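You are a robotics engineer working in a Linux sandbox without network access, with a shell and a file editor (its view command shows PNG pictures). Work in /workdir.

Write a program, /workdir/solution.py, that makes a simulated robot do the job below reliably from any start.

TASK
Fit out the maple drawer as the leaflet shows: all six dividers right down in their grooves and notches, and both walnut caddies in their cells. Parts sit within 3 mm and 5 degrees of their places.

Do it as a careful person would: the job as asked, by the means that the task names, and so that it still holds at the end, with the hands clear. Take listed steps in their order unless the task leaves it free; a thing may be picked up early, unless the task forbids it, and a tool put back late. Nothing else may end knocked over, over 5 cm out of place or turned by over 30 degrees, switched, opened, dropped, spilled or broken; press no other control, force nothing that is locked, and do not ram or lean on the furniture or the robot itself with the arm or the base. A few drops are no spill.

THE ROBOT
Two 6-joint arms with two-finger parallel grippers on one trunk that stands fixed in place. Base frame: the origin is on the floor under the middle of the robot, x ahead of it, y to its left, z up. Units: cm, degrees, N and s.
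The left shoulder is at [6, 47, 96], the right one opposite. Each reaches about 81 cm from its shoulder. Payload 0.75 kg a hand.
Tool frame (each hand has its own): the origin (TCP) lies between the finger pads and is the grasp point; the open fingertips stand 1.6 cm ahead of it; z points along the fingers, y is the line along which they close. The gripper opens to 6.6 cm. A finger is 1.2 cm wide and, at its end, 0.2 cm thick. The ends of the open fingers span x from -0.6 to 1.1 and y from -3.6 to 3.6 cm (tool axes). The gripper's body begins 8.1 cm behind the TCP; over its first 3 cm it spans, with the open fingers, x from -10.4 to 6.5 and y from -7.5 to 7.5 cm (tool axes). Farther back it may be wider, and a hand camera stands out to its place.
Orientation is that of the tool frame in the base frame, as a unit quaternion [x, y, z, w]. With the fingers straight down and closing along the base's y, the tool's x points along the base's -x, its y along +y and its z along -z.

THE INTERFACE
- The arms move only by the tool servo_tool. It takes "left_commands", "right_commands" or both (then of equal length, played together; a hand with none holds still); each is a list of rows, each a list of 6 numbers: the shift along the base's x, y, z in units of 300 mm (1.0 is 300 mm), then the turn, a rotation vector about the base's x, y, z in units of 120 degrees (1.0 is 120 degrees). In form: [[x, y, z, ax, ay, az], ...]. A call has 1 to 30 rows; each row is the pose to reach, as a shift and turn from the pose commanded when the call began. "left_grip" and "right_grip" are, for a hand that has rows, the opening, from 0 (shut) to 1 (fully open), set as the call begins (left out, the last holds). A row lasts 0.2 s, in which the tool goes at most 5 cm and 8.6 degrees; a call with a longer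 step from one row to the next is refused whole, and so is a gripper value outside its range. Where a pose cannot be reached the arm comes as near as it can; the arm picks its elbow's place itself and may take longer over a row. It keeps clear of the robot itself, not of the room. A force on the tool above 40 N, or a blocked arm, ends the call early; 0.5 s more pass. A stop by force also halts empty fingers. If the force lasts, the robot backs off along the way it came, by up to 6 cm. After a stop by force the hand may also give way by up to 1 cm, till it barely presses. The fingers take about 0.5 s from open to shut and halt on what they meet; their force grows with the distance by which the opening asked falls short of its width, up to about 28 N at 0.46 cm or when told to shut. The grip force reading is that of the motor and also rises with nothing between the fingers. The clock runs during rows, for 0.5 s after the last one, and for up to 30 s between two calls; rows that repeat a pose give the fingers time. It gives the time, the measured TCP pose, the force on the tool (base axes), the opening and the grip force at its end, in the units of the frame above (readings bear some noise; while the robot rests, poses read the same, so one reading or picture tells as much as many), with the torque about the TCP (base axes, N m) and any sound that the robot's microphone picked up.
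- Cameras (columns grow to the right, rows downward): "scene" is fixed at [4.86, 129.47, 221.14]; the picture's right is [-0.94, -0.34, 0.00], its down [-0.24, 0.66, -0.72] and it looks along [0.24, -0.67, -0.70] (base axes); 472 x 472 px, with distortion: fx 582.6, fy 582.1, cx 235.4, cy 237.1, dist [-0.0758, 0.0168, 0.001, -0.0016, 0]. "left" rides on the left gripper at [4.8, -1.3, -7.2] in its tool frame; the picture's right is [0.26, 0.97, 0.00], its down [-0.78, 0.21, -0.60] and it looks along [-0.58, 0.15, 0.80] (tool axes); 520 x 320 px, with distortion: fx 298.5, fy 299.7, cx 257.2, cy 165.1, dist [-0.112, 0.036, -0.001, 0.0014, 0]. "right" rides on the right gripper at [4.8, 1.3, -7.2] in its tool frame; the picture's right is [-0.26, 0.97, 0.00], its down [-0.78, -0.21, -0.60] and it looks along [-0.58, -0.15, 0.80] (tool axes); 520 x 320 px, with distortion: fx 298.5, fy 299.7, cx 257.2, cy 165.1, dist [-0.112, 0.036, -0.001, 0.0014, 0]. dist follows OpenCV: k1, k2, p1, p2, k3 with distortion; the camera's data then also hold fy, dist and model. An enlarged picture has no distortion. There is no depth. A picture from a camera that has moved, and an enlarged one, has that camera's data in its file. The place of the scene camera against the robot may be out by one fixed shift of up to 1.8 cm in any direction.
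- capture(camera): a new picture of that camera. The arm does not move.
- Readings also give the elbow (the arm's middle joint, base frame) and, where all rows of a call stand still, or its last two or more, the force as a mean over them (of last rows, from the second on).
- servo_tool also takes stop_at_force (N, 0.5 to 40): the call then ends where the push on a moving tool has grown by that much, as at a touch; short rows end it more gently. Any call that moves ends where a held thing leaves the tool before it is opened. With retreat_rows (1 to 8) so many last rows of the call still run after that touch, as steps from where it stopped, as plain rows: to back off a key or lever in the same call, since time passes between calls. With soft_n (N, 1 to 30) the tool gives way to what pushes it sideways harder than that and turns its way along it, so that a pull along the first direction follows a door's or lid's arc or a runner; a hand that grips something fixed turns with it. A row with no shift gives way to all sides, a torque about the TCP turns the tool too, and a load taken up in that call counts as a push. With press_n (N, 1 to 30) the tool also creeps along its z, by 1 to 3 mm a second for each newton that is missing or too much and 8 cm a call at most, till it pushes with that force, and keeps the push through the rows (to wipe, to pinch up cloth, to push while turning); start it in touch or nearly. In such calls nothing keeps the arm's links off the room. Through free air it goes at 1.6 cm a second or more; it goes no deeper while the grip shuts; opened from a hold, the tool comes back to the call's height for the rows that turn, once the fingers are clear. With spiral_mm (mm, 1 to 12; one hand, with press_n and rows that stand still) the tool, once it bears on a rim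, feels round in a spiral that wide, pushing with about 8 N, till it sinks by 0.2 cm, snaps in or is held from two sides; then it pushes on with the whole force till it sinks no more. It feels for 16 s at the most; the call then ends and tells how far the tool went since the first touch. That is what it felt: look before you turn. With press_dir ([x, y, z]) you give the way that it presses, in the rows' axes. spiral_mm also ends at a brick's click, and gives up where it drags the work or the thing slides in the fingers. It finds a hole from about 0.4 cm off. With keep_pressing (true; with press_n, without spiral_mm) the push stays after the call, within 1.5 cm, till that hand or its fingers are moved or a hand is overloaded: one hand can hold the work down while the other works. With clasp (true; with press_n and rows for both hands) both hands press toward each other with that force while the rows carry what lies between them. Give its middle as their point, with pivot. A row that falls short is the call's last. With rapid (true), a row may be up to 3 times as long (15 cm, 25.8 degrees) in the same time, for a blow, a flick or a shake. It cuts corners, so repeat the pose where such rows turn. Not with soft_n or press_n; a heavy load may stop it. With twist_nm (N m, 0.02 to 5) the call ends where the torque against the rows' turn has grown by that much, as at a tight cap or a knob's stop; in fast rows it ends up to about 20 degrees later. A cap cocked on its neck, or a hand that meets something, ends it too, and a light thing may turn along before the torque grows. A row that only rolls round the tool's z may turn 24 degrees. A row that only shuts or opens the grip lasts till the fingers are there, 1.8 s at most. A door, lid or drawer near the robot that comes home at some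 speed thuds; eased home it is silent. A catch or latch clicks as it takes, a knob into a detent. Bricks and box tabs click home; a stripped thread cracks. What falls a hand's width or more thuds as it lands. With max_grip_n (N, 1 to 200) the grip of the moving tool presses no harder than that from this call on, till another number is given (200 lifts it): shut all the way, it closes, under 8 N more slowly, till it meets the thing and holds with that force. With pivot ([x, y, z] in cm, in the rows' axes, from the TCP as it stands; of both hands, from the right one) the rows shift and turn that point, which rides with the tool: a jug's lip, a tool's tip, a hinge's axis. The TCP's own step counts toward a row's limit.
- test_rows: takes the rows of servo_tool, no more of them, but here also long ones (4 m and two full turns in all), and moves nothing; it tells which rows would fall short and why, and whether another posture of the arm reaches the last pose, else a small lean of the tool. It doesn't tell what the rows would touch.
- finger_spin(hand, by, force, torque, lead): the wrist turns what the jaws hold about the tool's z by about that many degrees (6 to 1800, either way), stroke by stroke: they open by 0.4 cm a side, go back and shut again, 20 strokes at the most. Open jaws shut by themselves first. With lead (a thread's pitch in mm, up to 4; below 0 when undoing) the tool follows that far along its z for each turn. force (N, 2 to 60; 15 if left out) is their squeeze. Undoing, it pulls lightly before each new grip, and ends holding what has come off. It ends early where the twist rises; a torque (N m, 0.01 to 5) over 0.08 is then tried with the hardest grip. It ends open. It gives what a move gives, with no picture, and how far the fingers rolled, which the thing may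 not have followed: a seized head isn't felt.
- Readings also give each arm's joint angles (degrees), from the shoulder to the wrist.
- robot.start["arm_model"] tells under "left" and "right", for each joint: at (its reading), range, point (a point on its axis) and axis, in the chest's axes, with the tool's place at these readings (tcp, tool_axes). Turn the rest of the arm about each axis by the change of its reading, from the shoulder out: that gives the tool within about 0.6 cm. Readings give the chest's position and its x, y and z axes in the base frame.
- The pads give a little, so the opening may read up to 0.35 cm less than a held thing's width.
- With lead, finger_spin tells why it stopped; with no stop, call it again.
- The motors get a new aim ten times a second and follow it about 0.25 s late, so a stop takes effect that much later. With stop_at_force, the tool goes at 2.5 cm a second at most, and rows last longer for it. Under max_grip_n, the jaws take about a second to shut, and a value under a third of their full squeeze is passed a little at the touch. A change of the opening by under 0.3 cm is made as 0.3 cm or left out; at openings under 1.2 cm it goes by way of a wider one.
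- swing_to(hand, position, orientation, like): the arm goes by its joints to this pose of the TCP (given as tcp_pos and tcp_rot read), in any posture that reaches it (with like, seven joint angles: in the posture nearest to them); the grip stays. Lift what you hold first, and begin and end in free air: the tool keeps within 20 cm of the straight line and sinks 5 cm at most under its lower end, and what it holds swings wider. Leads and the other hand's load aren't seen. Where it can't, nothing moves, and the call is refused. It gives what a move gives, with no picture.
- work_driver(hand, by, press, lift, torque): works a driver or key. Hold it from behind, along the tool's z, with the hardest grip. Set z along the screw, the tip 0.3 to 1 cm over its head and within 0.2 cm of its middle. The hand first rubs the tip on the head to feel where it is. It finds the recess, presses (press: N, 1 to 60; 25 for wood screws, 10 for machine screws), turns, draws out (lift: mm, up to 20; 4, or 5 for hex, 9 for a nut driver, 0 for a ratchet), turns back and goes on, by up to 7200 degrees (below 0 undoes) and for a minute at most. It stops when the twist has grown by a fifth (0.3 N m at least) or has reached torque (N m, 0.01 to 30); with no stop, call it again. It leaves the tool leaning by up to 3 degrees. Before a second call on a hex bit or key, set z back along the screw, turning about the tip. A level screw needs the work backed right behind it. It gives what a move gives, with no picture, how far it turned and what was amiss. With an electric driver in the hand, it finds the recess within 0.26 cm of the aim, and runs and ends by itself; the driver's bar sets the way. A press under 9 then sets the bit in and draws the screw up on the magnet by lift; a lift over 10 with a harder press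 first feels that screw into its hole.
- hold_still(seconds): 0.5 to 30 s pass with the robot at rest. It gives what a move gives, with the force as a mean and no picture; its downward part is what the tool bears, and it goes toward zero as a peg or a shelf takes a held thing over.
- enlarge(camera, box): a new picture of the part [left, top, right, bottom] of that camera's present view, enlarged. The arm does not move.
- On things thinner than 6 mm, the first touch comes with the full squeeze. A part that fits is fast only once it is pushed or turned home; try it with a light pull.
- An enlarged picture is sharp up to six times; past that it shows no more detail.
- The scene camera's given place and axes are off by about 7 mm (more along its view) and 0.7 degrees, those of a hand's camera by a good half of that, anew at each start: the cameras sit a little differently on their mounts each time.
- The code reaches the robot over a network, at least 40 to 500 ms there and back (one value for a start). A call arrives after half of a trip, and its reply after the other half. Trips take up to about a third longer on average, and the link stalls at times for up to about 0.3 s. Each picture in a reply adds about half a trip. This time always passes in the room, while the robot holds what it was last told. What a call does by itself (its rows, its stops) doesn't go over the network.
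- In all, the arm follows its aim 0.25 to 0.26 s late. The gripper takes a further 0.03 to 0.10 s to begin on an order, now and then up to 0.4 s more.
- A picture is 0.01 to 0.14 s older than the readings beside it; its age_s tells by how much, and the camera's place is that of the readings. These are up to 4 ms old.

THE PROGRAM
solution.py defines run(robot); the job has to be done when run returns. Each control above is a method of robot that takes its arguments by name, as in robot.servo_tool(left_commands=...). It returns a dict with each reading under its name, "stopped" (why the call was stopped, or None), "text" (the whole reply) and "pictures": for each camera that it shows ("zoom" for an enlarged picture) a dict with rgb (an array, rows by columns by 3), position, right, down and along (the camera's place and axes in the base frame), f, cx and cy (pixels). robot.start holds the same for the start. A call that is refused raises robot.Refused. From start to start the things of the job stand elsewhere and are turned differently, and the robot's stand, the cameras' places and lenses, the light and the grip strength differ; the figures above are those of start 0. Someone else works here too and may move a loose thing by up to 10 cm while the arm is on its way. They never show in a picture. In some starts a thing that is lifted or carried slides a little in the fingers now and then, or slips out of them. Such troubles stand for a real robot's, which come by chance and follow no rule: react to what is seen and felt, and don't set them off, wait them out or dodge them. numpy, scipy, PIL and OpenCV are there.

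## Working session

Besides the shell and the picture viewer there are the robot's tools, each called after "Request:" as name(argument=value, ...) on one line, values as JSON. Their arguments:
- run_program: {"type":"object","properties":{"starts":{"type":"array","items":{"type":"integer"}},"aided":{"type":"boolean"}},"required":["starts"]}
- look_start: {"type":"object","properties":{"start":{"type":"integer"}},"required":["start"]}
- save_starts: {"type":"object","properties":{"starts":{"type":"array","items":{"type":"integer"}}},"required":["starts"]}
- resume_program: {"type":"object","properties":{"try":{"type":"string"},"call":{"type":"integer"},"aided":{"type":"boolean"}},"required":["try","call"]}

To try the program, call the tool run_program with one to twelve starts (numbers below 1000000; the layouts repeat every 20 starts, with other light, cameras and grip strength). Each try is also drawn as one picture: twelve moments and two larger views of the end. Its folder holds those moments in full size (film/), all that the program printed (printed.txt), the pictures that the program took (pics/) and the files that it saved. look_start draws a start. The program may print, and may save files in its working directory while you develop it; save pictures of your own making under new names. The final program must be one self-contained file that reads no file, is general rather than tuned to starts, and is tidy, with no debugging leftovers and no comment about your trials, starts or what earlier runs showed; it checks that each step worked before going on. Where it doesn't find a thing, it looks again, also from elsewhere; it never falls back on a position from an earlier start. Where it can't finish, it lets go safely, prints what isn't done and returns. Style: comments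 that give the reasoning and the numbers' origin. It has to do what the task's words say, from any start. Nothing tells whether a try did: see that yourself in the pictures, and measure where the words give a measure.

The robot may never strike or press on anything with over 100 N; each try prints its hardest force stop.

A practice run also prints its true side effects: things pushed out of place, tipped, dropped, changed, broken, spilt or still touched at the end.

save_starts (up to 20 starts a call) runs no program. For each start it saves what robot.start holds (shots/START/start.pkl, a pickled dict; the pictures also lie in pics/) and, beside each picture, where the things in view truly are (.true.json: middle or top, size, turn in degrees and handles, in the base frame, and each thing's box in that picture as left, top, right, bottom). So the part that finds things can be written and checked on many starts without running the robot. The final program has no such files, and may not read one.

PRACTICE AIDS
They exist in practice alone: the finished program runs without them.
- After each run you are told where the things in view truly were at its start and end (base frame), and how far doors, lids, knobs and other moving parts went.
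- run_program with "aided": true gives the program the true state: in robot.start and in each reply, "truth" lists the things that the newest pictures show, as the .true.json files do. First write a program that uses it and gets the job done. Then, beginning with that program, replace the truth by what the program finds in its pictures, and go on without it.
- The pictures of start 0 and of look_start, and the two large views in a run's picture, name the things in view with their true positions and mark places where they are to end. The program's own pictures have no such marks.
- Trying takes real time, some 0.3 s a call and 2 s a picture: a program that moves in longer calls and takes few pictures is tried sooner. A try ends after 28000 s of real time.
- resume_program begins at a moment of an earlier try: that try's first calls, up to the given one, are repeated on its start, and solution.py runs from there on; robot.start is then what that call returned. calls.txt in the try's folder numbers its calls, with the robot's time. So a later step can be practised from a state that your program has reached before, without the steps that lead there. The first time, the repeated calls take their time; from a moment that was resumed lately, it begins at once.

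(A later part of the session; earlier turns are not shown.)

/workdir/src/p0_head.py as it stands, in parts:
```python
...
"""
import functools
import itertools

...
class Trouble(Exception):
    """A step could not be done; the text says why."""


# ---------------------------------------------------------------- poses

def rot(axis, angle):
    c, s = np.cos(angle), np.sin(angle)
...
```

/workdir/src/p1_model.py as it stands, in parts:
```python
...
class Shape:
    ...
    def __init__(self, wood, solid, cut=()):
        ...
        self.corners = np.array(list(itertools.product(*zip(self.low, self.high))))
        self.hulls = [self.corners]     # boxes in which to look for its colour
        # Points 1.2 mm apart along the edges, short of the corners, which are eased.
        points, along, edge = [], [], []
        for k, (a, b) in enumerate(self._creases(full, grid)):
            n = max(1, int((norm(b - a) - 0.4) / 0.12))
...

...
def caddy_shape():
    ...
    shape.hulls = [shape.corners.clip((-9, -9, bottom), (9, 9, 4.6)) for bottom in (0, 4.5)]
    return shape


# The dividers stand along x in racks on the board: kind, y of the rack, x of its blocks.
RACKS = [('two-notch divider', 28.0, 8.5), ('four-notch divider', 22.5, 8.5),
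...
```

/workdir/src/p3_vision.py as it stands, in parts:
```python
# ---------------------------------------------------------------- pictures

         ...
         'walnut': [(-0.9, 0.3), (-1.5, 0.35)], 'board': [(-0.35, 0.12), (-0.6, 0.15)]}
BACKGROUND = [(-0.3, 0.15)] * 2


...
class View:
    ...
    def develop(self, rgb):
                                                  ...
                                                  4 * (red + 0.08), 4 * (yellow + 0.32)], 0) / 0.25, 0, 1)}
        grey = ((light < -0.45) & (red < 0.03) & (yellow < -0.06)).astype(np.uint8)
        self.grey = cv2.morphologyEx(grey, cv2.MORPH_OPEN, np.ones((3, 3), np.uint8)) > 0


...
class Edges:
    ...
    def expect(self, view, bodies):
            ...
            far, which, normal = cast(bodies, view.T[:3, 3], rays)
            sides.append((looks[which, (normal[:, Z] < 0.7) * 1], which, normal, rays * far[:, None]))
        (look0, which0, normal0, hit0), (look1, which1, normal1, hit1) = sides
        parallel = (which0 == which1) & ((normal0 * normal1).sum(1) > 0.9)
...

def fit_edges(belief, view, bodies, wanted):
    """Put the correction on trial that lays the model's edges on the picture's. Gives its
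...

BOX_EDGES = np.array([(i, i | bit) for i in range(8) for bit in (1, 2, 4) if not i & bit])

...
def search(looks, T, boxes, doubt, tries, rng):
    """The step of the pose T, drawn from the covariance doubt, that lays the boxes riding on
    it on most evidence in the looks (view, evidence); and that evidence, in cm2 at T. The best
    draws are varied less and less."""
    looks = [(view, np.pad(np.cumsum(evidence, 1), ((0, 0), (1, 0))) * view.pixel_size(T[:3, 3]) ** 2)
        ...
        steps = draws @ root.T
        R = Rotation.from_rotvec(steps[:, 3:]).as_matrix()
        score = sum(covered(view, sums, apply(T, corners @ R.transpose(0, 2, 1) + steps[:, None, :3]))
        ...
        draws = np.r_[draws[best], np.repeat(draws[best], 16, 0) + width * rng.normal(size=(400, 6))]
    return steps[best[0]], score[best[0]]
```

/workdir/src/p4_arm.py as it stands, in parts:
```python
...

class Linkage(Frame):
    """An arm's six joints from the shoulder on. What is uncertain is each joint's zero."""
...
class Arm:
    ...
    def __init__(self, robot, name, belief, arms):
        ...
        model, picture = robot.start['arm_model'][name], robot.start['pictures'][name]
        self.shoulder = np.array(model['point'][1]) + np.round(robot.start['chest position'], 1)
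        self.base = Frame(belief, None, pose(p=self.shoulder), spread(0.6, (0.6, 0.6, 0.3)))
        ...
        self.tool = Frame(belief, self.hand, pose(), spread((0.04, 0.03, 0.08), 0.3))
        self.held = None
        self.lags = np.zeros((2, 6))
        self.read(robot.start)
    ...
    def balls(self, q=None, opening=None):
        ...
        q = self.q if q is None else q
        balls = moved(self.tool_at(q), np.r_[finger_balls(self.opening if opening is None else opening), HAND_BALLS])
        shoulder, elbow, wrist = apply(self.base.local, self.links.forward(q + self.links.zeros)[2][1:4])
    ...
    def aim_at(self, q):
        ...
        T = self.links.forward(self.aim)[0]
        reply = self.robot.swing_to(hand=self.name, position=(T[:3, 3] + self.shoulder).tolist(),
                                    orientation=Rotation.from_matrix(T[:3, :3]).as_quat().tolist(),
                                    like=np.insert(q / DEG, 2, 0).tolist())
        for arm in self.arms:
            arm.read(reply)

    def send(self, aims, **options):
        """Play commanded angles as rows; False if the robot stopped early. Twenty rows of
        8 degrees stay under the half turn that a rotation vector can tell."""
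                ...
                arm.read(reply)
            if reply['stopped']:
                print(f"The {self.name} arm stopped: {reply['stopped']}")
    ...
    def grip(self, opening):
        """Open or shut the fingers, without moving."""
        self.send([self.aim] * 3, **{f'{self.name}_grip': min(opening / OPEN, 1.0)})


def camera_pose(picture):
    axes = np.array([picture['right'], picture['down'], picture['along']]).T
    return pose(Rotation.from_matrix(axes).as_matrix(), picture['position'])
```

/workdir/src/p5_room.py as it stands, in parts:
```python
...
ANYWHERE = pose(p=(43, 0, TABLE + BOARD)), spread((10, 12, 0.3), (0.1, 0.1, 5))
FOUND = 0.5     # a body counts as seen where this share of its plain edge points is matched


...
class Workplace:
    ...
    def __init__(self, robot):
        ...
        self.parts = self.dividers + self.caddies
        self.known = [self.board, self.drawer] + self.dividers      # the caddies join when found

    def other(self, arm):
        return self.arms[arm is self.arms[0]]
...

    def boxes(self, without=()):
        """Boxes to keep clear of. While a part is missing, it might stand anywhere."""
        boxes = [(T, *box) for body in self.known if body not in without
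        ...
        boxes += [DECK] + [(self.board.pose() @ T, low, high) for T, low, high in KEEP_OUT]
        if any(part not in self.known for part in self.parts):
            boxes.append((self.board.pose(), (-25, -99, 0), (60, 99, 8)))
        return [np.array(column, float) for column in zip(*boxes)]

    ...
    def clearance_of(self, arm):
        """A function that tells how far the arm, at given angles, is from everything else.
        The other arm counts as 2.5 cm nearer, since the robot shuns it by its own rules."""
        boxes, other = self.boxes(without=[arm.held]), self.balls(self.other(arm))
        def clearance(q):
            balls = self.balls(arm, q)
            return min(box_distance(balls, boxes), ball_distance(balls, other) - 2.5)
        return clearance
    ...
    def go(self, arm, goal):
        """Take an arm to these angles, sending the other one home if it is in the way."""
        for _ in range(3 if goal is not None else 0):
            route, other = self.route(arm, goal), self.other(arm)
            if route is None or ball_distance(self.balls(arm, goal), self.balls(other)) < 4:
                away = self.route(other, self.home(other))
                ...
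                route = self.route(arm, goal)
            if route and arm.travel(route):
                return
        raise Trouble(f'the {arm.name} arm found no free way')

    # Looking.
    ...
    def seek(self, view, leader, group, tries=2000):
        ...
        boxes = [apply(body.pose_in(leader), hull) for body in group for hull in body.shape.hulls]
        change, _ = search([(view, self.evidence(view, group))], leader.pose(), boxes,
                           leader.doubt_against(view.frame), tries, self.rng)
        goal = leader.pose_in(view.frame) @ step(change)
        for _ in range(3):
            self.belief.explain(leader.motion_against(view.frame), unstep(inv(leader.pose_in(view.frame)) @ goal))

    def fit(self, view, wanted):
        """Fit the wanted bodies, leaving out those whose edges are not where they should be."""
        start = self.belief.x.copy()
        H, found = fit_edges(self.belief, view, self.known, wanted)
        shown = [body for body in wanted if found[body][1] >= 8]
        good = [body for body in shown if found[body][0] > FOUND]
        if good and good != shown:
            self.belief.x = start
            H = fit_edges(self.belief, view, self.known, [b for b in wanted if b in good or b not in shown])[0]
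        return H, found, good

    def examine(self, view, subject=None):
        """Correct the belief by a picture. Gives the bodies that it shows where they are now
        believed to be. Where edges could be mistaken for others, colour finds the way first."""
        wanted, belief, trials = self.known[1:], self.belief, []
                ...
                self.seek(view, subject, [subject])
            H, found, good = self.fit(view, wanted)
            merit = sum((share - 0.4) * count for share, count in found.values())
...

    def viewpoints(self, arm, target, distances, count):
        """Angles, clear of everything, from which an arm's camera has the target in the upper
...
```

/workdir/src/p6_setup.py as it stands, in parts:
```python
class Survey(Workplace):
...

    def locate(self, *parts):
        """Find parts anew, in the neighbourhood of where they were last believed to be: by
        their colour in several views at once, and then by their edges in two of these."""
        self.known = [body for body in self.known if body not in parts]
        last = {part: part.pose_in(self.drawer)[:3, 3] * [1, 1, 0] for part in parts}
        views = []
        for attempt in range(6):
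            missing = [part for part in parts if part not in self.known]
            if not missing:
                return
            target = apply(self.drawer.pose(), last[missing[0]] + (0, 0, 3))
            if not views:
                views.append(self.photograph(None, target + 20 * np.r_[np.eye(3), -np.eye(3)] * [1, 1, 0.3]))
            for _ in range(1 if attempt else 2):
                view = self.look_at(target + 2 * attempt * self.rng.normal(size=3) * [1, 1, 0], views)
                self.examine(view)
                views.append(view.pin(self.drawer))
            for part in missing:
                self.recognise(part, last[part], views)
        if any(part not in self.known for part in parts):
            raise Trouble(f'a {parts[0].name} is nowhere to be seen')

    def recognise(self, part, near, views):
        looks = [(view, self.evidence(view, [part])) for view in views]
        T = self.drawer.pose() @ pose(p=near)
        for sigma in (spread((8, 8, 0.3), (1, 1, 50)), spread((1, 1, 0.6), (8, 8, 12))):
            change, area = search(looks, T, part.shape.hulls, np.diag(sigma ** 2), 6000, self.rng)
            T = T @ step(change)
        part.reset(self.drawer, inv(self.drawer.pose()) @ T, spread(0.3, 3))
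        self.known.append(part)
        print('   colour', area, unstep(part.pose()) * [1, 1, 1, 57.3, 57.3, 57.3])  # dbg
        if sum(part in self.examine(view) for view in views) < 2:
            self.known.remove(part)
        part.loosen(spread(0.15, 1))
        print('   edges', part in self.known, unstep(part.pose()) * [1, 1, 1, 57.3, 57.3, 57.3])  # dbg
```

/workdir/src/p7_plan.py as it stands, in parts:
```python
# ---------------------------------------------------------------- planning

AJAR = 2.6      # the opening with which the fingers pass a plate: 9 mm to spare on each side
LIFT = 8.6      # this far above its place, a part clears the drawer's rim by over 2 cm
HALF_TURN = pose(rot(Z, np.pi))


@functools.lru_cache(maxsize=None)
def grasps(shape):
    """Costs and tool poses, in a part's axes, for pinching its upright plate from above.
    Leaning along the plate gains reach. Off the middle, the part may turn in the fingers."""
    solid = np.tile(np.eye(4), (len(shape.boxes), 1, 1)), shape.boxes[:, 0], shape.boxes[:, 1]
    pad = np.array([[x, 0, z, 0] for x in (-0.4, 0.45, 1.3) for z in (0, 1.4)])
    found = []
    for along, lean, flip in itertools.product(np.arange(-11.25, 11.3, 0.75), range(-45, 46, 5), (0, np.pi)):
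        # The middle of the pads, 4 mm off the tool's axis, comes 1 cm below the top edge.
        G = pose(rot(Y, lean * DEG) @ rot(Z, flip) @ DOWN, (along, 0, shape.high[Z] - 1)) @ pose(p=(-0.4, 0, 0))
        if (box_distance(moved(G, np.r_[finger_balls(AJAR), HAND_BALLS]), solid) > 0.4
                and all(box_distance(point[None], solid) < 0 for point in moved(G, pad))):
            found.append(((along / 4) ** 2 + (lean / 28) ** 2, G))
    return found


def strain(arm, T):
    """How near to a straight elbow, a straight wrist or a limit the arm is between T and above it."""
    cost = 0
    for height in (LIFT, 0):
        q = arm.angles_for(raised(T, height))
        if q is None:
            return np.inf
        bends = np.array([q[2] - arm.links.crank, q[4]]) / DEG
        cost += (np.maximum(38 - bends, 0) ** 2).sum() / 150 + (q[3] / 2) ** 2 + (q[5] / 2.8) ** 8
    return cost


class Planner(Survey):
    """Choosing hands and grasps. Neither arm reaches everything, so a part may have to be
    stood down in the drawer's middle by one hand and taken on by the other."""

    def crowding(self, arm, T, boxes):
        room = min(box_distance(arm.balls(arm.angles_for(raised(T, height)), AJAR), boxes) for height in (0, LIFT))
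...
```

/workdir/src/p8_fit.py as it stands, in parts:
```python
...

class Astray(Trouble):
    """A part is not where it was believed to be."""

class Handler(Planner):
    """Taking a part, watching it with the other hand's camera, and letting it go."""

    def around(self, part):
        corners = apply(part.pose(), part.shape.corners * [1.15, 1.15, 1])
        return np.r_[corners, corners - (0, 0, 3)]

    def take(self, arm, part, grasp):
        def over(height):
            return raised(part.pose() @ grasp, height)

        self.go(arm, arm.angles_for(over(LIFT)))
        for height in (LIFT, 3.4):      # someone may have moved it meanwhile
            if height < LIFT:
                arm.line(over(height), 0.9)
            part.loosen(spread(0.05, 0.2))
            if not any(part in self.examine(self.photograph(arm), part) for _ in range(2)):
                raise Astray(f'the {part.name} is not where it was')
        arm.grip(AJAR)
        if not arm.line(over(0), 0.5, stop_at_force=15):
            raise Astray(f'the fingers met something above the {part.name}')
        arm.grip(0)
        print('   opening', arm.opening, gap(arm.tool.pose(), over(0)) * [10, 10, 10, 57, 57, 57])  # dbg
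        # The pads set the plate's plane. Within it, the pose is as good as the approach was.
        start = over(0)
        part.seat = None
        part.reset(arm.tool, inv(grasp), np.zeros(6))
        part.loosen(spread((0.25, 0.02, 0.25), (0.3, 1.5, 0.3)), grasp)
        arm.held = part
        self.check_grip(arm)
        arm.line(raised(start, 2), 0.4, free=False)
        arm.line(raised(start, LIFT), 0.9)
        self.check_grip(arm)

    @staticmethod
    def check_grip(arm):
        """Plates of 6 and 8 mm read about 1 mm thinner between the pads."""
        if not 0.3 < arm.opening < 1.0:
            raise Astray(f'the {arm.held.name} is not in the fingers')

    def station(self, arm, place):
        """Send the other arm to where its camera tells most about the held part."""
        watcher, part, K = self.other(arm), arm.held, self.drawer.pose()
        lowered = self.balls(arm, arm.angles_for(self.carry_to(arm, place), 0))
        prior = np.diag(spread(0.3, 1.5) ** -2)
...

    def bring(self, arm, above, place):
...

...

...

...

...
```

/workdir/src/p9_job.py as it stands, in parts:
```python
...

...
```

```bash
cd /workdir; cp -r src /tmp/src_014; cat > /tmp/ed2.py <<'EOF'
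import sys; sys.path.insert(0,'/workdir/dev')
from ed import *
# ---- model
sub('p1_model.py','''        self.hulls = [self.corners]     # boxes in which to look for its colour
''','''        self.hulls = [self.corners]     # boxes in which to look for its colour
        self.middle, self.half = every[0].mean(1), np.ptp(every[0], axis=1) / 2     # of its main box
        self.hollow = np.zeros(3)       # half the size of a dark space round the middle
''')
sub('p1_model.py','''    return shape


# The dividers''','''    shape.hollow = np.array([2.45, 4.3, 2.25])
    return shape


# The dividers''')
# ---- vision
sub('p3_vision.py','''BACKGROUND = [(-0.3, 0.15)] * 2
''','''BACKGROUND, HOLLOW = [(-0.3, 0.15)] * 2, (-2.0, 0.3)
''')
sub('p3_vision.py','''            sides.append((looks[which, (normal[:, Z] < 0.7) * 1], which, normal, rays * far[:, None]))
''','''            look, hit = looks[which, (normal[:, Z] < 0.7) * 1], view.T[:3, 3] + rays * far[:, None]
            for body in bodies:
                local = apply(inv(body.pose()), hit) - body.shape.middle
                look[(abs(local) < body.shape.hollow).all(1)] = HOLLOW
            sides.append((look, which, normal, hit))
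''')
between('p3_vision.py','def fit_edges(','BOX_EDGES =','''def fit_edges(belief, views, bodies, wanted):
    """Put the correction on trial that lays the model's edges on those in the pictures. Gives
    its information, and the numbers of plain edge points found and expected, by view and body."""
    for reach in (10, 5, 2.5):
        terms = []
        for v, view in enumerate(views):
            edges = Edges(view, bodies, wanted)
            edges.expect(view, bodies)
            if len(edges.owner) >= 10:
                J = np.zeros((len(edges.owner), len(belief.x)))
                for k, body in enumerate(wanted):
                    J[edges.owner == k] = edges.slope[edges.owner == k] @ body.motion_against(view.frame)
                terms.append((J, *edges.measure(view, reach), edges.precision(view), edges.plain,
                              v * len(wanted) + edges.owner))
        if not terms:
            return np.zeros_like(belief.P), *np.zeros((2, len(views), len(wanted)))
        J, offsets, strengths, precision, plain, owner = map(np.concatenate, zip(*terms))
        window = np.minimum(reach, 2 + 3 * np.sqrt(abs((J @ belief.P * J).sum(1))))
        offsets = offsets + (J @ belief.x)[:, None]
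        for narrowing in 0.75 ** np.arange(7):
            width = np.maximum(0.9, 0.75 * window * narrowing)
            miss = (offsets - (J @ belief.x)[:, None]) / width[:, None]
            weights = np.minimum(strengths / 0.12, 1) * np.exp(-0.5 * miss ** 2)
            weights /= weights.sum(1, keepdims=True) + 0.15      # the rest: no edge is the right one
            trust = J.T * (precision * (0.9 / width))
            H = trust * weights.sum(1) @ J
            belief.x = belief.solve(H, trust @ (weights * offsets).sum(1))
    return H, *(np.bincount(owner, w, len(views) * len(wanted)).reshape(len(views), -1)
                for w in (plain * weights.sum(1), plain))


''')
sub('p3_vision.py','''    """The step of the pose T, drawn from the covariance doubt, that lays the boxes riding on
    it on most evidence in the looks (view, evidence); and that evidence, in cm2 at T. The best
    draws are varied less and less."""''','''    """The pose round T, drawn from the covariance doubt, that lays the boxes riding on it on most
    evidence in the looks (view, evidence). The best draws are varied less and less."""''')
sub('p3_vision.py',"R = Rotation.from_rotvec(steps[:, 3:]).as_matrix()","R = Rotation.from_euler('xyz', steps[:, 3:]).as_matrix()")
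sub('p3_vision.py',"    return steps[best[0]], score[best[0]]","    search.score = score[best[0]]  # dbg\n    return T @ pose(R[best[0]], steps[best[0], :3])")
sub('p3_vision.py','''        grey = ((light''','''        self.colours['walnut'][light < -1.9] = 1        # the inside of a caddy shows no colour
        grey = ((light''')
# ---- room
sub('p5_room.py','''        change, _ = search([(view, self.evidence(view, group))], leader.pose(), boxes,
                           leader.doubt_against(view.frame), tries, self.rng)
        goal = leader.pose_in(view.frame) @ step(change)
''','''        goal = inv(view.frame.pose()) @ search([(view, self.evidence(view, group))], leader.pose(), boxes,
                                               leader.doubt_against(view.frame), tries, self.rng)
''')
between('p5_room.py','    def fit(self, view, wanted):','    def examine(','''    def fit(self, view, wanted):
        """Fit the wanted bodies, leaving out those whose edges are not where they should be.
        Gives the fit's merit and information, and the bodies seen."""
        start = self.belief.x.copy()
        H, (found,), (expected,) = fit_edges(self.belief, [view], self.known, wanted)
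        view.found = {b: (f / max(e, 1), int(e)) for b, f, e in zip(wanted, found, expected)}  # dbg
        shown = expected >= 8
        seen = shown & (found > FOUND * expected)
        if seen.any() and (seen != shown).any():
            self.belief.x = start
            H = fit_edges(self.belief, [view], self.known, list(itertools.compress(wanted, seen == shown)))[0]
        return (found - CHANCE * expected).sum(), H, list(itertools.compress(wanted, seen))

''')
between('p5_room.py','            H, found, good = self.fit(view, wanted)','    def viewpoints(','''            trials.append((*self.fit(view, wanted), belief.x.copy()))
            view.founds = getattr(view, 'founds', [])[:len(trials) - 1] + [view.found]  # dbg
        view.found = view.founds[np.argmax([t[0] for t in trials])]  # dbg
        merit, H, seen, belief.x = max(trials, key=lambda trial: trial[0])
        if not seen or merit < (40 if kit_vague else 0):
            belief.x[:], seen = 0, []
        belief.accept(H * bool(seen))
        view.refresh()
        return seen

''')
sub('p5_room.py','''FOUND = 0.5     # a body counts as seen where this share of its plain edge points is matched
''','''
# The share of a body's plain edge points that a wrong fit can match, and from which it counts as seen.
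CHANCE, FOUND = 0.4, 0.5
''')
sub('p5_room.py',"(60, 99, 8)))\n        return [np.array","(60, 99, 11)))\n        return [np.array")
sub('p5_room.py','''            if route is None or ball_distance(self.balls(arm, goal), self.balls(other)) < 4:''','''            if not other.held and (route is None or ball_distance(self.balls(arm, goal), self.balls(other)) < 4):''')
sub('p5_room.py','''sending the other one home if it is in the way.''','''sending the other one home if it is idle and in the way.''')
sub('p5_room.py','''            if route and arm.travel(route):
                return
''','''            if route and arm.travel(route):
                return
            arm.check_grip()
''')
# ---- locate
between('p6_setup.py','    def locate(self, *parts):',None,'''    def locate(self, *parts):
        """Find parts anew, however they lie. Looks go in turn to where a part was last believed
        to be, ever wider round that, and to the best guess so far."""
        self.known = [body for body in self.known if body not in parts]
        last = {part: part.pose_in(self.drawer)[:3, 3] * [1, 1, 0] + (0, 0, 3) for part in parts}
        views = []
        for attempt in range(9):
            missing = [part for part in parts if part not in self.known]
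            if not missing:
                return
            near = {part: apply(self.drawer.pose(), last[part] + 1.5 * attempt * self.rng.normal(size=3) * [1, 1, 0])
                    if attempt % 2 == 0 else apply(part.pose(), part.shape.middle) for part in missing}
            target = near[missing[0]]
            for source in ('hand', 'hand', 'scene')[attempt > 0:2 + (attempt % 3 == 0)]:
                view = (self.look_at(target, views) if source == 'hand' else
                        self.photograph(None, target + 24 * np.r_[np.eye(3), -np.eye(3)] * [1, 1, 0.3]))
                self.examine(view)
                views.append(view.pin(self.drawer))
            for part in missing:
                self.recognise(part, near[part], views[-6:])
        if any(part not in self.known for part in parts):
            raise Trouble(f'a {parts[0].name} is nowhere to be seen')

    def guesses(self, part, near, views):
        """Poses that lay a part on its colour in all views: standing on the board, or any way
        up. Colour does not tell which of its sides is which, so each comes in four flips."""
        shape, looks = part.shape, [(view, self.evidence(view, [part])) for view in views]
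        hulls, centred = [hull - shape.middle for hull in shape.hulls], pose(p=-shape.middle)
        turn = 1 / np.sqrt(shape.half @ shape.half - shape.half ** 2) / DEG     # degrees that move a corner by 1 cm
        flips = ([rot(Y, k * np.pi / 2) for k in range(4)] if part in self.caddies else
                 [np.eye(3)] + [rot(axis, np.pi) for axis in (X, Y, Z)])
        standing = shape.middle[Z], spread((8, 8, 0.3), (1, 1, 50))
        anyhow = 3.5, spread((8, 8, 2), (50, 2 * turn[Y], 50))
        for height, wide in (standing, anyhow, anyhow, anyhow):
            T = pose(p=(near[X], near[Y], self.board.pose()[Z, 3] + height))
            for sigma, tries in ((wide, 6000), (spread(1.2, 1.2 * turn), 2000)):
                T = search(looks, T, hulls, np.diag(sigma ** 2), tries, self.rng)
            print('   colour %.0f' % search.score, T[:3, 3], Rotation.from_matrix(T[:3, :3]).as_euler('xyz', True))  # dbg
            for flip in flips:
                yield T @ pose(flip) @ centred, spread(0.5, 0.6 * turn)

    def recognise(self, part, near, views):
        """Fit each guess by its edges, and take the best that is not stuck in another thing. The
        part counts as known again if three views bear it out."""
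        boxes, trials = self.boxes(without=[part], slab=False), []

        def trial(T, sigma):
            part.reset(self.drawer, inv(self.drawer.pose()) @ T, np.zeros(6))
            part.loosen(sigma, pose(p=part.shape.middle))
            _, found, expected = fit_edges(self.belief, views, self.known + [part], [part])
            T, self.belief.x[:] = part.pose(), 0
            sunk = max(-box_distance(part_balls(part.shape, T, 1.0), boxes) - 0.3, 0)
            return (found - CHANCE * expected).sum() - 100 * sunk, ((expected >= 15) & (found > FOUND * expected)).sum(), T, sigma

        for T, sigma in self.guesses(part, near, views):
            trials.append(trial(T, sigma))
        for _, _, T, sigma in sorted(trials, key=lambda t: -t[0])[:5]:
            trials.append(trial(T, sigma))
        merit, witnesses, T, _ = max(trials, key=lambda t: t[0])
        print('   edges %.0f' % merit, witnesses, 'of', len(views), apply(T, part.shape.middle), 'xyz', Rotation.from_matrix(T[:3, :3]).as_euler('xyz', True), np.round([t[0] for t in trials]))  # dbg
        part.reset(self.drawer, inv(self.drawer.pose()) @ T, spread(0.15, 1))
        if witnesses >= 3:
            self.known.append(part)


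''')
sub('p5_room.py','''    def boxes(self, without=()):
        """Boxes to keep clear of. While a part is missing, it might stand anywhere."""''','''    def boxes(self, without=(), slab=True):
        """Boxes to keep clear of. While a part is missing, a slab stands for wherever it may be."""''')
sub('p5_room.py',"        if any(part not in self.known for part in self.parts):\n            boxes","        if slab and any(part not in self.known for part in self.parts):\n            boxes")
# ---- arm
sub('p0_head.py','''    """A step could not be done; the text says why."""
''','''    """A step could not be done; the text says why."""


class Astray(Trouble):
    """A part is not where it was believed to be."""
''')
sub('p4_arm.py',"        self.held = None\n","        self.held, self.width = None, 0.0       # the part in the fingers, and its width there\n")
sub('p4_arm.py','''        self.send([self.aim] * 3, **{f'{self.name}_grip': min(opening / OPEN, 1.0)})
''','''        self.send([self.aim] * 3, **{f'{self.name}_grip': min(opening / OPEN, 1.0)})

    def grips(self):
        """Whether the opening suits the width; things read about 1 mm thinner between the pads."""
        return abs(self.opening + 0.1 - self.width) < 0.3

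    def check_grip(self):
        if self.held and not self.grips():
            raise Astray(f'the {self.held.name} has left the fingers')
''')
sub('p4_arm.py','''        reply = self.robot.swing_to(hand=self.name, position=(T[:3, 3] + self.shoulder).tolist(),
                                    orientation=Rotation.from_matrix(T[:3, :3]).as_quat().tolist(),
                                    like=np.insert(q / DEG, 2, 0).tolist())
''','''        try:
            reply = self.robot.swing_to(hand=self.name, position=(T[:3, 3] + self.shoulder).tolist(),
                                        orientation=Rotation.from_matrix(T[:3, :3]).as_quat().tolist(),
                                        like=np.insert(q / DEG, 2, 0).tolist())
        except self.robot.Refused:      # after a stop, the command lies close to the readings
            print('   swing refused')  # dbg
            self.aim, reply = q, self.robot.hold_still(seconds=0.5)
''')
sub('p4_arm.py','''            if reply['stopped']:''','''            if 'short' in reply['text'].replace('short divider', ''): print('   TEXT', reply['text'][-400:])  # dbg
            if reply['stopped']:''')
open('/workdir/src/p7_plan.py','w').write('''# ---------------------------------------------------------------- planning

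AJAR = 2.6      # the opening with which the fingers pass a plate: 9 mm to spare on each side
LIFT = 8.6      # this far above its place, a part clears the drawer's rim by over 2 cm
PEEK = 3.4      # this far from a grasp, the open fingers are still clear of the part
RELAY = 6.0     # the cost of one more move: about that of a grasp 10 cm off the middle
HALF_TURN = pose(rot(Z, np.pi))


class Grasp:
    """A tool pose in a part's axes, the side (out) from which the hand comes, and the width
    between the pads. The fingertips may be aimed by give into what the part lies on."""

    def __init__(self, cost, pose, out, width, give=0.0):
        self.cost, self.pose, self.out, self.width, self.give = cost, pose, out, width, give
        self.opening = min(max(width + 1.4, AJAR), OPEN)

    def back(self, distance):
        return pose(p=distance * self.out) @ self.pose

    def way(self):
        """Tool poses and openings as the hand comes to the part."""
        return [(self.back(self.give), self.opening), (self.back(PEEK), OPEN), (self.back(LIFT), OPEN)]

    def suits(self, shape, pads):
        """Whether the hand passes the part, and these points, in tool axes, are on its wood."""
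        solid = np.tile(np.eye(4), (len(shape.boxes), 1, 1)), shape.boxes[:, 0], shape.boxes[:, 1]
        return (box_distance(moved(self.pose, hand_balls(self.opening)), solid) > 0.4
                and all(box_distance(point[None], solid) < 0 for point in np.c_[pads, np.zeros(len(pads))]))


@functools.lru_cache(maxsize=None)
def pinches(shape):
    """The grasps in which a part can be put in: from above, on its upright plate. Leaning along
    the plate gains reach. Off the middle, the part may turn in the fingers."""
    pad, found = [[x, 0, z] for x in (-0.4, 0.45, 1.3) for z in (0, 1.4)], []
    for along, lean, flip in itertools.product(np.arange(-11.25, 11.3, 0.75), range(-45, 46, 5), (0, np.pi)):
        # The middle of the pads, 4 mm off the tool's axis, comes 1 cm below the top edge.
        G = pose(rot(Y, lean * DEG) @ rot(Z, flip) @ DOWN, (along, 0, shape.high[Z] - 1)) @ pose(p=(-0.4, 0, 0))
        grasp = Grasp((along / 4) ** 2 + (lean / 28) ** 2, G, np.eye(3)[Z], 0.8 if shape is SHAPES['caddy'] else THICK)
        if grasp.suits(shape, apply(G, pad)):
            found.append(grasp)
    return found


@functools.lru_cache(maxsize=None)
def holds(shape):
    """The grasps for a part that has fallen: from any side, across either axis. Where that is too
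    wide for the fingers, their tips come to stand on the side instead, to drag the part."""
    found = []
    for side, across, sign in itertools.product((X, Y, Z), (X, Y, Z), (-1, 1)):
        if side == across:
            continue
        out, closing = sign * np.eye(3)[side], np.eye(3)[across]
        face = pose(np.c_[np.cross(closing, out), closing, out], shape.middle + out * shape.half)
        width, ends = 2 * shape.half[across], shape.half[3 - side - across] - 0.7
        depths = [0] if width > OPEN else [2.2] if width < 1 else [0.75, 1.5]
        for along, lean, flip, depth in itertools.product(np.linspace(-ends, ends, 2 * int(ends / 1.1) + 1)
                                                          if ends > 0 else [0], range(-45, 46, 15), (0, np.pi), depths):
            G = face @ pose(rot(Y, lean * DEG) @ rot(Z, flip) @ DOWN, (along, 0, -depth)) @ pose(p=(-0.45, 0, -1.6))
            grasp = Grasp((along / 5) ** 2 + (lean / 30) ** 2 + 2 * (depth < 1), G, out, width, 0.7 * (depth < 1))
            pads = [[along + x, y * (width / 2 - 0.1), -0.2] for x in (-0.6, 0, 0.6) for y in (-1, 1)]
            if width > OPEN or grasp.suits(shape, apply(face, pads)):
                found.append(grasp)
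    return found


def strain(arm, poses):
    """How near to a straight elbow, a straight wrist or a limit the arm is at these tool poses."""
    cost = 0
    for T in poses:
        q = arm.angles_for(T)
        if q is None:
            return np.inf
        bends = np.array([q[2] - arm.links.crank, q[4]]) / DEG
        cost += (np.maximum(38 - bends, 0) ** 2).sum() / 150 + (q[3] / 2) ** 2 + (q[5] / 2.8) ** 8
    return cost


def squeeze(room):
    """The cost of coming this near to something."""
    return (max(1.2 - room, 0) / 0.5) ** 2 if room > 0.35 else np.inf


def meeting(held, opening, grasp):
    """The cost of a grasp on a part that the other hand has at the tool pose held."""
    taker = np.concatenate([moved(G, hand_balls(wide, SHUN)) for G, wide in grasp.way()])
    return squeeze(ball_distance(moved(held, hand_balls(opening)), taker) - 0.3)


def cheapest(options, extra):
    """The best of some options (cost, ...), with a further cost added that is slow to work out."""
    best = (np.inf,)
    for cost, *option in sorted(options, key=lambda option: option[0]):
        if cost >= best[0]:
            break
        best = min(best, (cost + extra(*option), *option), key=lambda option: option[0])
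    return best


class Planner(Survey):
    """Choosing hands and grasps. Neither arm reaches everything, so a part may have to be stood
    down in the drawer's middle by one hand and taken on by the other. One that has fallen over
    is picked up as it lies and handed to the other hand, which can then pinch it from above.

    Poses of parts are in the drawer's axes; None stands for "in a hand"."""

    def reach(self, arm, P, grasp):
        if P is None:
            return np.inf if arm.held else 0
        T = self.drawer.pose() @ P
        return strain(arm, [T @ grasp.back(LIFT), T @ grasp.pose])

    def crowding(self, arm, P, grasp, boxes):
        if P is None:
            giver = self.other(arm)
            return meeting(inv(giver.held.local), giver.width + 1.4, grasp)
        T, room = self.drawer.pose() @ P, np.inf
        for tool, opening in [(T @ G, wide) for G, wide in grasp.way()] + [(raised(T @ grasp.pose, LIFT), AJAR)]:
            q = arm.angles_for(tool)
            if q is None or room < 0.35:
                return np.inf
            room = min(room, box_distance(arm.balls(q, opening), boxes))
        return squeeze(room)

    def offers(self, start, grasps):
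        """(cost, arm, grasp) for each way of taking a part that is within reach."""
        options = ((grasp.cost + self.misses[grasp] + self.reach(arm, start, grasp), arm, grasp)
                   for arm in self.arms for grasp in grasps)
        return [option for option in options if option[0] < np.inf]

    def leg(self, part, start, goals):
        """The cheapest (cost, arm, grasp, goal) for one move."""
        boxes = self.boxes(without=[part])
        options = [(cost + self.reach(arm, goal, grasp), arm, grasp, goal)
                   for cost, arm, grasp in self.offers(start, pinches(part.shape)) for goal in goals]
        return cheapest(options, lambda arm, grasp, goal: sum(self.crowding(arm, P, grasp, boxes) for P in (start, goal)))

    def stands(self, part):
        """Where a part can stand for a while, with a cost where that is tight: a divider on
        the floor of a lane or cell, a caddy on top of a crossing."""
        if part in self.caddies:
            spots = itertools.product((FRONT_RAIL, BACK_RAIL), (-INNER, INNER), [FLOOR + TALL])
        else:
            spots = itertools.product(((FRONT_RAIL + WALL - HALF_X) / 2, (FRONT_RAIL + BACK_RAIL) / 2), [0], [FLOOR])
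        boxes = self.boxes(without=[part])
        for spot, turn in itertools.product(spots, range(0, 360, 10)):
            P = pose(rot(Z, turn * DEG), spot)
            room = box_distance(part_balls(part.shape, self.drawer.pose() @ raised(P, 1), 0.6), boxes)
            if room > 0.4:
                yield 3 * max(1 - room, 0), P

    def relay(self, part, start, goals):
        """The cheapest first move by way of a stand, with the cost of both moves."""
        onward = [(RELAY + tight + self.leg(part, stand, goals)[0], stand) for tight, stand in self.stands(part)]
        cost, *stand = cheapest(onward, lambda stand: self.leg(part, start, [stand])[0])
        return (cost, *self.leg(part, start, stand)[1:]) if stand else (cost,)

    def rescue(self, part, start, goals):
        """The cheapest (cost, arm, grasp, None) for just taking a part, so that the other hand
        has room for a pinch that gets it further."""
        boxes = self.boxes(without=[part])
        onward = {self.other(arm): [(grasp.cost + min(3 * RELAY, *(self.reach(arm, goal, grasp) for goal in goals)), grasp)
                                    for grasp in pinches(part.shape)] for arm in self.arms}
        least = {arm: min(cost for cost, _ in options) for arm, options in onward.items()}

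        def extra(arm, grasp, _):
            cost = self.crowding(arm, start, grasp, boxes) - least[arm]
            if cost < np.inf:
                cost += cheapest(onward[arm], lambda pinch: meeting(grasp.pose, grasp.opening, pinch))[0]
            return cost

        offers = self.offers(start, [grasp for grasp in holds(part.shape) if grasp.width < OPEN])
        return cheapest([(cost + least[arm], arm, grasp, None) for cost, arm, grasp in offers], extra)

    def shove(self, part, start):
        """The cheapest (cost, arm, grasp, place) for dragging a part to where it can be taken."""
        K, boxes, options = self.drawer.pose(), self.boxes(without=[part]), []
        grasps = [grasp for grasp in holds(part.shape) if (start[:3, :3] @ grasp.out)[Z] > 0.65]
        heading = np.arctan2(start[Y, X], start[X, X])
        for length, turn in itertools.product((1.5, 3, 4.5, 7), np.arange(0, 360, 45) * DEG):
            path = [pose(p=rot(Z, heading + turn)[:, X] * gone) @ start for gone in np.arange(0, length + 0.1, 0.5)]
            room = [box_distance(part_balls(part.shape, K @ raised(P, 0.2), 0.8), boxes) for P in path]
            if min(room) > min(room[0], 0) - 0.1:
                ease = cheapest(self.offers(path[-1], [grasp for grasp in grasps if grasp.width < OPEN]),
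                                lambda arm, grasp: self.crowding(arm, path[-1], grasp, boxes))[0]
                options += [(cost + length / 2 + min(ease, 5 * RELAY + 5 * self.rng.random()), arm, grasp, path[-1])
                            for cost, arm, grasp in self.offers(start, [grasp for grasp in grasps if grasp.width > OPEN])]
        return cheapest(options, lambda arm, grasp, place: sum(self.crowding(arm, P, grasp, boxes) for P in (start, place)))

    def plan(self, part, goals):
        """The next move towards one of the goals, as (cost, arm, grasp, place)."""
        start = None if any(arm.held for arm in self.arms) else part.pose_in(self.drawer)
        best = self.leg(part, start, goals)
        if best[0] > RELAY:
            best = min(best, self.relay(part, start, goals), key=lambda option: option[0])
        if best[0] == np.inf:
            best = self.rescue(part, start, goals)
        if best[0] == np.inf and start is not None:
            best = self.shove(part, start)
        return best

    def rendezvous(self, taker, grasp):
        """Angles for the hand that holds a part at which the other one can take it over: low
        above the table, between the shoulders."""
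        giver = self.other(taker)
        held, boxes = inv(giver.held.local), self.boxes(without=[giver.held])
        between = pose(p=-(held[:3, 3] + grasp.pose[:3, 3]) / 2)
        options = []
        for quaternion, place in zip(self.rng.normal(size=(12000, 4)), self.rng.uniform((28, -12, 90), (50, 12, 108), (12000, 3))):
            T = pose(Rotation.from_quat(quaternion).as_matrix(), place) @ between
            cost = strain(giver, [T @ held, T @ held @ pose(p=(0, 0, -LIFT))])
            if cost < np.inf:
                options.append((cost + strain(taker, [T @ grasp.back(LIFT), T @ grasp.pose]) + place[Z] / 5, T))

        def crowding(T):
            giving = self.balls(giver, giver.angles_for(T @ held))
            taking = np.concatenate([taker.balls(taker.angles_for(T @ grasp.back(d)), AJAR) for d in (0, LIFT)])
            apart = ball_distance(giving[giving[:, 3] >= 4], taking[taking[:, 3] >= 4])     # wrists and arms
            return squeeze(min(box_distance(np.r_[giving, taking], boxes) - 3, apart - 5))

        cost, *T = cheapest(options, crowding)
        print('   rendezvous', cost, len(options), T and T[0][:3, 3])  # dbg
        return giver.angles_for(T[0] @ held) if T else None


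''')
sub('p4_arm.py','''class Linkage(Frame):''','''SHUN = 2.5      # the robot keeps its hands and arms about this far apart by its own rules


@functools.lru_cache(maxsize=64)
def hand_balls(opening, extra=0.0):
    return np.r_[finger_balls(opening), HAND_BALLS + [0, 0, 0, extra]]


class Linkage(Frame):''')
sub('p4_arm.py',"np.r_[finger_balls(self.opening if opening is None else opening), HAND_BALLS])","hand_balls(self.opening if opening is None else opening))")
sub('p5_room.py','''from everything else.
        The other arm counts as 2.5 cm nearer, since the robot shuns it by its own rules."""''','''from everything else."""''')
sub('p5_room.py',"ball_distance(balls, other) - 2.5)","ball_distance(balls, other) - SHUN)")
sub('p5_room.py','''        self.known = [self.board, self.drawer] + self.dividers      # the caddies join when found
''','''        self.known = [self.board, self.drawer] + self.dividers      # the caddies join when found
        self.misses = collections.Counter()     # added costs of grasps that have failed
''')
sub('p0_head.py',"import functools\n","import collections\nimport functools\n")
between('p8_fit.py','class Astray(Trouble):','    def station(self','''class Handler(Planner):
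    """Taking a part, watching it with the other hand's camera, and letting it go."""

    def around(self, part):
        corners = apply(part.pose(), part.shape.corners * [1.15, 1.15, 1])
        return np.r_[corners, corners - (0, 0, 3)]

    def approach(self, arm, part, grasp):
        """Come to just short of a grasp, looking twice on the way: someone may have moved the
        part meanwhile, or it may have slid in the other hand."""
        self.go(arm, arm.angles_for(part.pose() @ grasp.back(LIFT)))
        for distance in (LIFT, PEEK):
            if distance < LIFT:
                arm.line(part.pose() @ grasp.back(distance), 0.9)
            self.other(arm).check_grip()
            part.loosen(spread(0.05, 0.2) * (5 if self.other(arm).held else 1), grasp.pose)
            if not any(part in self.examine(self.photograph(arm), part) for _ in range(2)):
                raise Astray(f'the {part.name} is not where it was')
        arm.grip(grasp.opening)

    def take(self, arm, part, grasp):
        """Grasp a part, and lift it or have the other hand let it go."""
        giver = self.other(arm)
        if giver.held:
            self.go(giver, self.rendezvous(arm, grasp))
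        self.approach(arm, part, grasp)
        T, arm.width = part.pose() @ grasp.pose, grasp.width
        arm.line(T, 0.5, free=not grasp.give, stop_at_force=15)
        if norm(gap(arm.tool.pose(), T)[:3]) < 0.8:
            arm.grip(0)
        print('   opening', arm.opening, gap(arm.tool.pose(), T) * [10, 10, 10, 57, 57, 57])  # dbg
        if not arm.grips():
            self.misses[grasp] += 3
            self.withdraw(arm, part.pose()[:3, :3] @ grasp.out)
            raise Astray(f'the fingers missed the {part.name}')
        # The pads set the plane of a pinched plate. Within it, the pose is as good as the approach was.
        part.reset(arm.tool, inv(grasp.pose), np.zeros(6))
        part.loosen(spread((0.25, 0.02, 0.25), (0.3 if grasp.width < 1 else 4, 1.5, 0.3)), grasp.pose)
        arm.held, part.seat = part, None
        if giver.held:
            giver.held = None
            self.withdraw(giver, -giver.tool.pose()[:3, Z])
        else:
            arm.line(raised(T, 2), 0.4, free=False)
            arm.check_grip()
            arm.line(raised(T, LIFT), 0.9)
        arm.check_grip()

    def withdraw(self, arm, way=None):
        """Open a little, as the fingers may stand close to a wall, and draw back before opening
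        fully: as steeply as the fingers' plane allows, unless the way is given."""
        start = arm.tool.pose()
        if way is None:
            way = unit(start[:3, X] * start[Z, X] + start[:3, Z] * (start[Z, Z] - 0.01))
        arm.grip(max(AJAR, arm.width + 1.4))
        for distance, pace in ((3.5, 0.5), (7.5, 1.0)):
            if arm.angles_for(pose(p=distance * way) @ start, 3 * DEG) is not None:
                arm.line(pose(p=distance * way) @ start, pace)
        arm.grip(OPEN)

    def drag(self, arm, part, grasp, place):
        """Pull a part along under two fingertips. Aimed 6 mm too deep, they press with some newtons."""
        self.approach(arm, part, grasp)
        arm.width = grasp.width
        for T in (part.pose(), self.drawer.pose() @ place):
            arm.line(T @ grasp.back(-0.6), 0.4, free=False, stop_at_force=20)
        self.withdraw(arm)

''')
sub('p8_fit.py','''            self.check_grip(arm)
            if slip > 5''','''            arm.check_grip()
            if slip > 5''')
between('p8_fit.py','    def bring(self','    def steer(','''    def show(self, arm, place):
        """Have a first look at the held part, from where the way to a place will be in view."""
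        arm.check_grip()
        self.station(arm, place)
        self.watch(arm)

    def bring(self, arm, above, place):
        """Carry the held part to a pose above its place."""
        self.go(arm, arm.angles_for(self.carry_to(arm, above)))
        self.show(arm, place)

''')
sub('p8_fit.py',"""        lowered = self.balls(arm, arm.angles_for(self.carry_to(arm, place), 0))
""","""        lowered = np.r_[self.balls(arm), self.balls(arm, arm.angles_for(self.carry_to(arm, place), 0))]
""")
between('p8_fit.py','    def let_go(self','    def confirm(','''    def let_go(self, arm):
        arm.held.reset(self.drawer, arm.held.pose_in(self.drawer), spread(0.15, 1.0))
        arm.held = None
        self.withdraw(arm)

    def put_by(self, arm):
        """Lower the held part straight down until it rests on something."""
        part, T = arm.held, arm.tool.pose()
        boxes, depth = self.boxes(without=[part]), 0.0
        while (box_distance(np.r_[part_balls(part.shape, raised(part.pose(), -depth), 0.6),
                                  moved(raised(T, -depth), hand_balls(arm.opening))], boxes) > 0
               and arm.angles_for(raised(T, -depth - 0.1), 3 * DEG) is not None):
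            depth += 0.1
        arm.line(raised(T, -depth), 0.5, free=False, stop_at_force=15)

''')
sub('p8_fit.py',"(0.1, (0.1, 0.1, 0.15))","(0.1, (0.2, 0.1, 0.2))")
sub('p8_fit.py',"    def steer(self, arm, target, within):","    def steer(self, arm, target, within, free):")
sub('p8_fit.py',"arm.line(self.carry_to(arm, aim), free=False, stop_at_force=20)\n            miss","arm.line(self.carry_to(arm, aim), free=free, stop_at_force=20)\n            miss")
sub('p8_fit.py',"""            stage = stage + 1 if self.steer(arm, raised(place, height), within)[Z] < 0.35 else max(stage - 1, 0)
""","""            miss = self.steer(arm, raised(place, height), within, free=stage == 0 or 0.5 < height < 4)
            stage = stage + 1 if miss[Z] < 0.35 else max(stage - 1, 0)
""")
between('p9_job.py','    def fit_in(self',None,'''    def advance(self, part, goals):
        """Make the next move with a part."""
        cost, *move = self.plan(part, goals)
        if not move:
            raise Trouble(f'no hand gets at the {part.name}')
        arm, grasp, place = move
        print(part.name, f'cost {cost:.1f}', arm.name, grasp.pose[:3, 3], grasp.pose[:3, 2], grasp.width, None if place is None else place[:3, 3], len(self.robot.calls))  # dbg
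        if grasp.width > OPEN:
            self.drag(arm, part, grasp, place)
            return self.locate(part)
        self.take(arm, part, grasp)
        if place is None:
            return self.show(arm, part.pose_in(self.drawer))
        if not any(place is goal for goal in goals):
            self.set_down(arm, place)
        elif part in self.caddies:
            self.drop_in(arm, place)
        else:
            Insertion(self, arm, place).run()
        self.let_go(arm)
        self.confirm(arm, part)
        print('   left at', gap(part.pose_in(self.drawer), place) * [10, 10, 10, 57, 57, 57])  # dbg

    def free_hands(self):
        for arm in self.arms:
            if arm.held and arm.grips():
                self.put_by(arm)
            if arm.held:
                self.let_go(arm)

    def fit_in(self, part, goals):
        """Get a part into its place. After any trouble it is looked for anew, and unless it has
        only shifted in a hand, put down first."""
        trouble = None
        for _ in range(20):
            try:
                holders = [arm for arm in self.arms if arm.held and arm.grips()]
                if holders and isinstance(trouble, Astray):
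                    self.show(holders[0], part.pose_in(self.drawer))
                elif trouble:
                    self.free_hands()
                    self.locate(part)
                trouble, part.seat = None, self.seat_of(part, goals)
                if part.seat is not None:
                    return
                self.advance(part, goals)
            except Trouble as new:
                print(f'Trying again: {new}.')
                trouble = new
        raise Trouble(f'the {part.name} is not in its place')
''')
EOF
python3 /tmp/ed2.py
cat > dev/e8.py <<'EOF'
# practice drops: the fingers are opened part-way along a carry, to have fallen parts to work on
import random
_bring=Handler.bring; _rec=Survey.recognise
def bring(self,arm,above,place):
    part=arm.held; R=DEV['rng']
    if part not in DEV['dropped'] and self.parts.index(part) in DEV['which']:
        DEV['dropped'].add(part); goal=arm.angles_for(self.carry_to(arm,above)); route=self.route(arm,goal)
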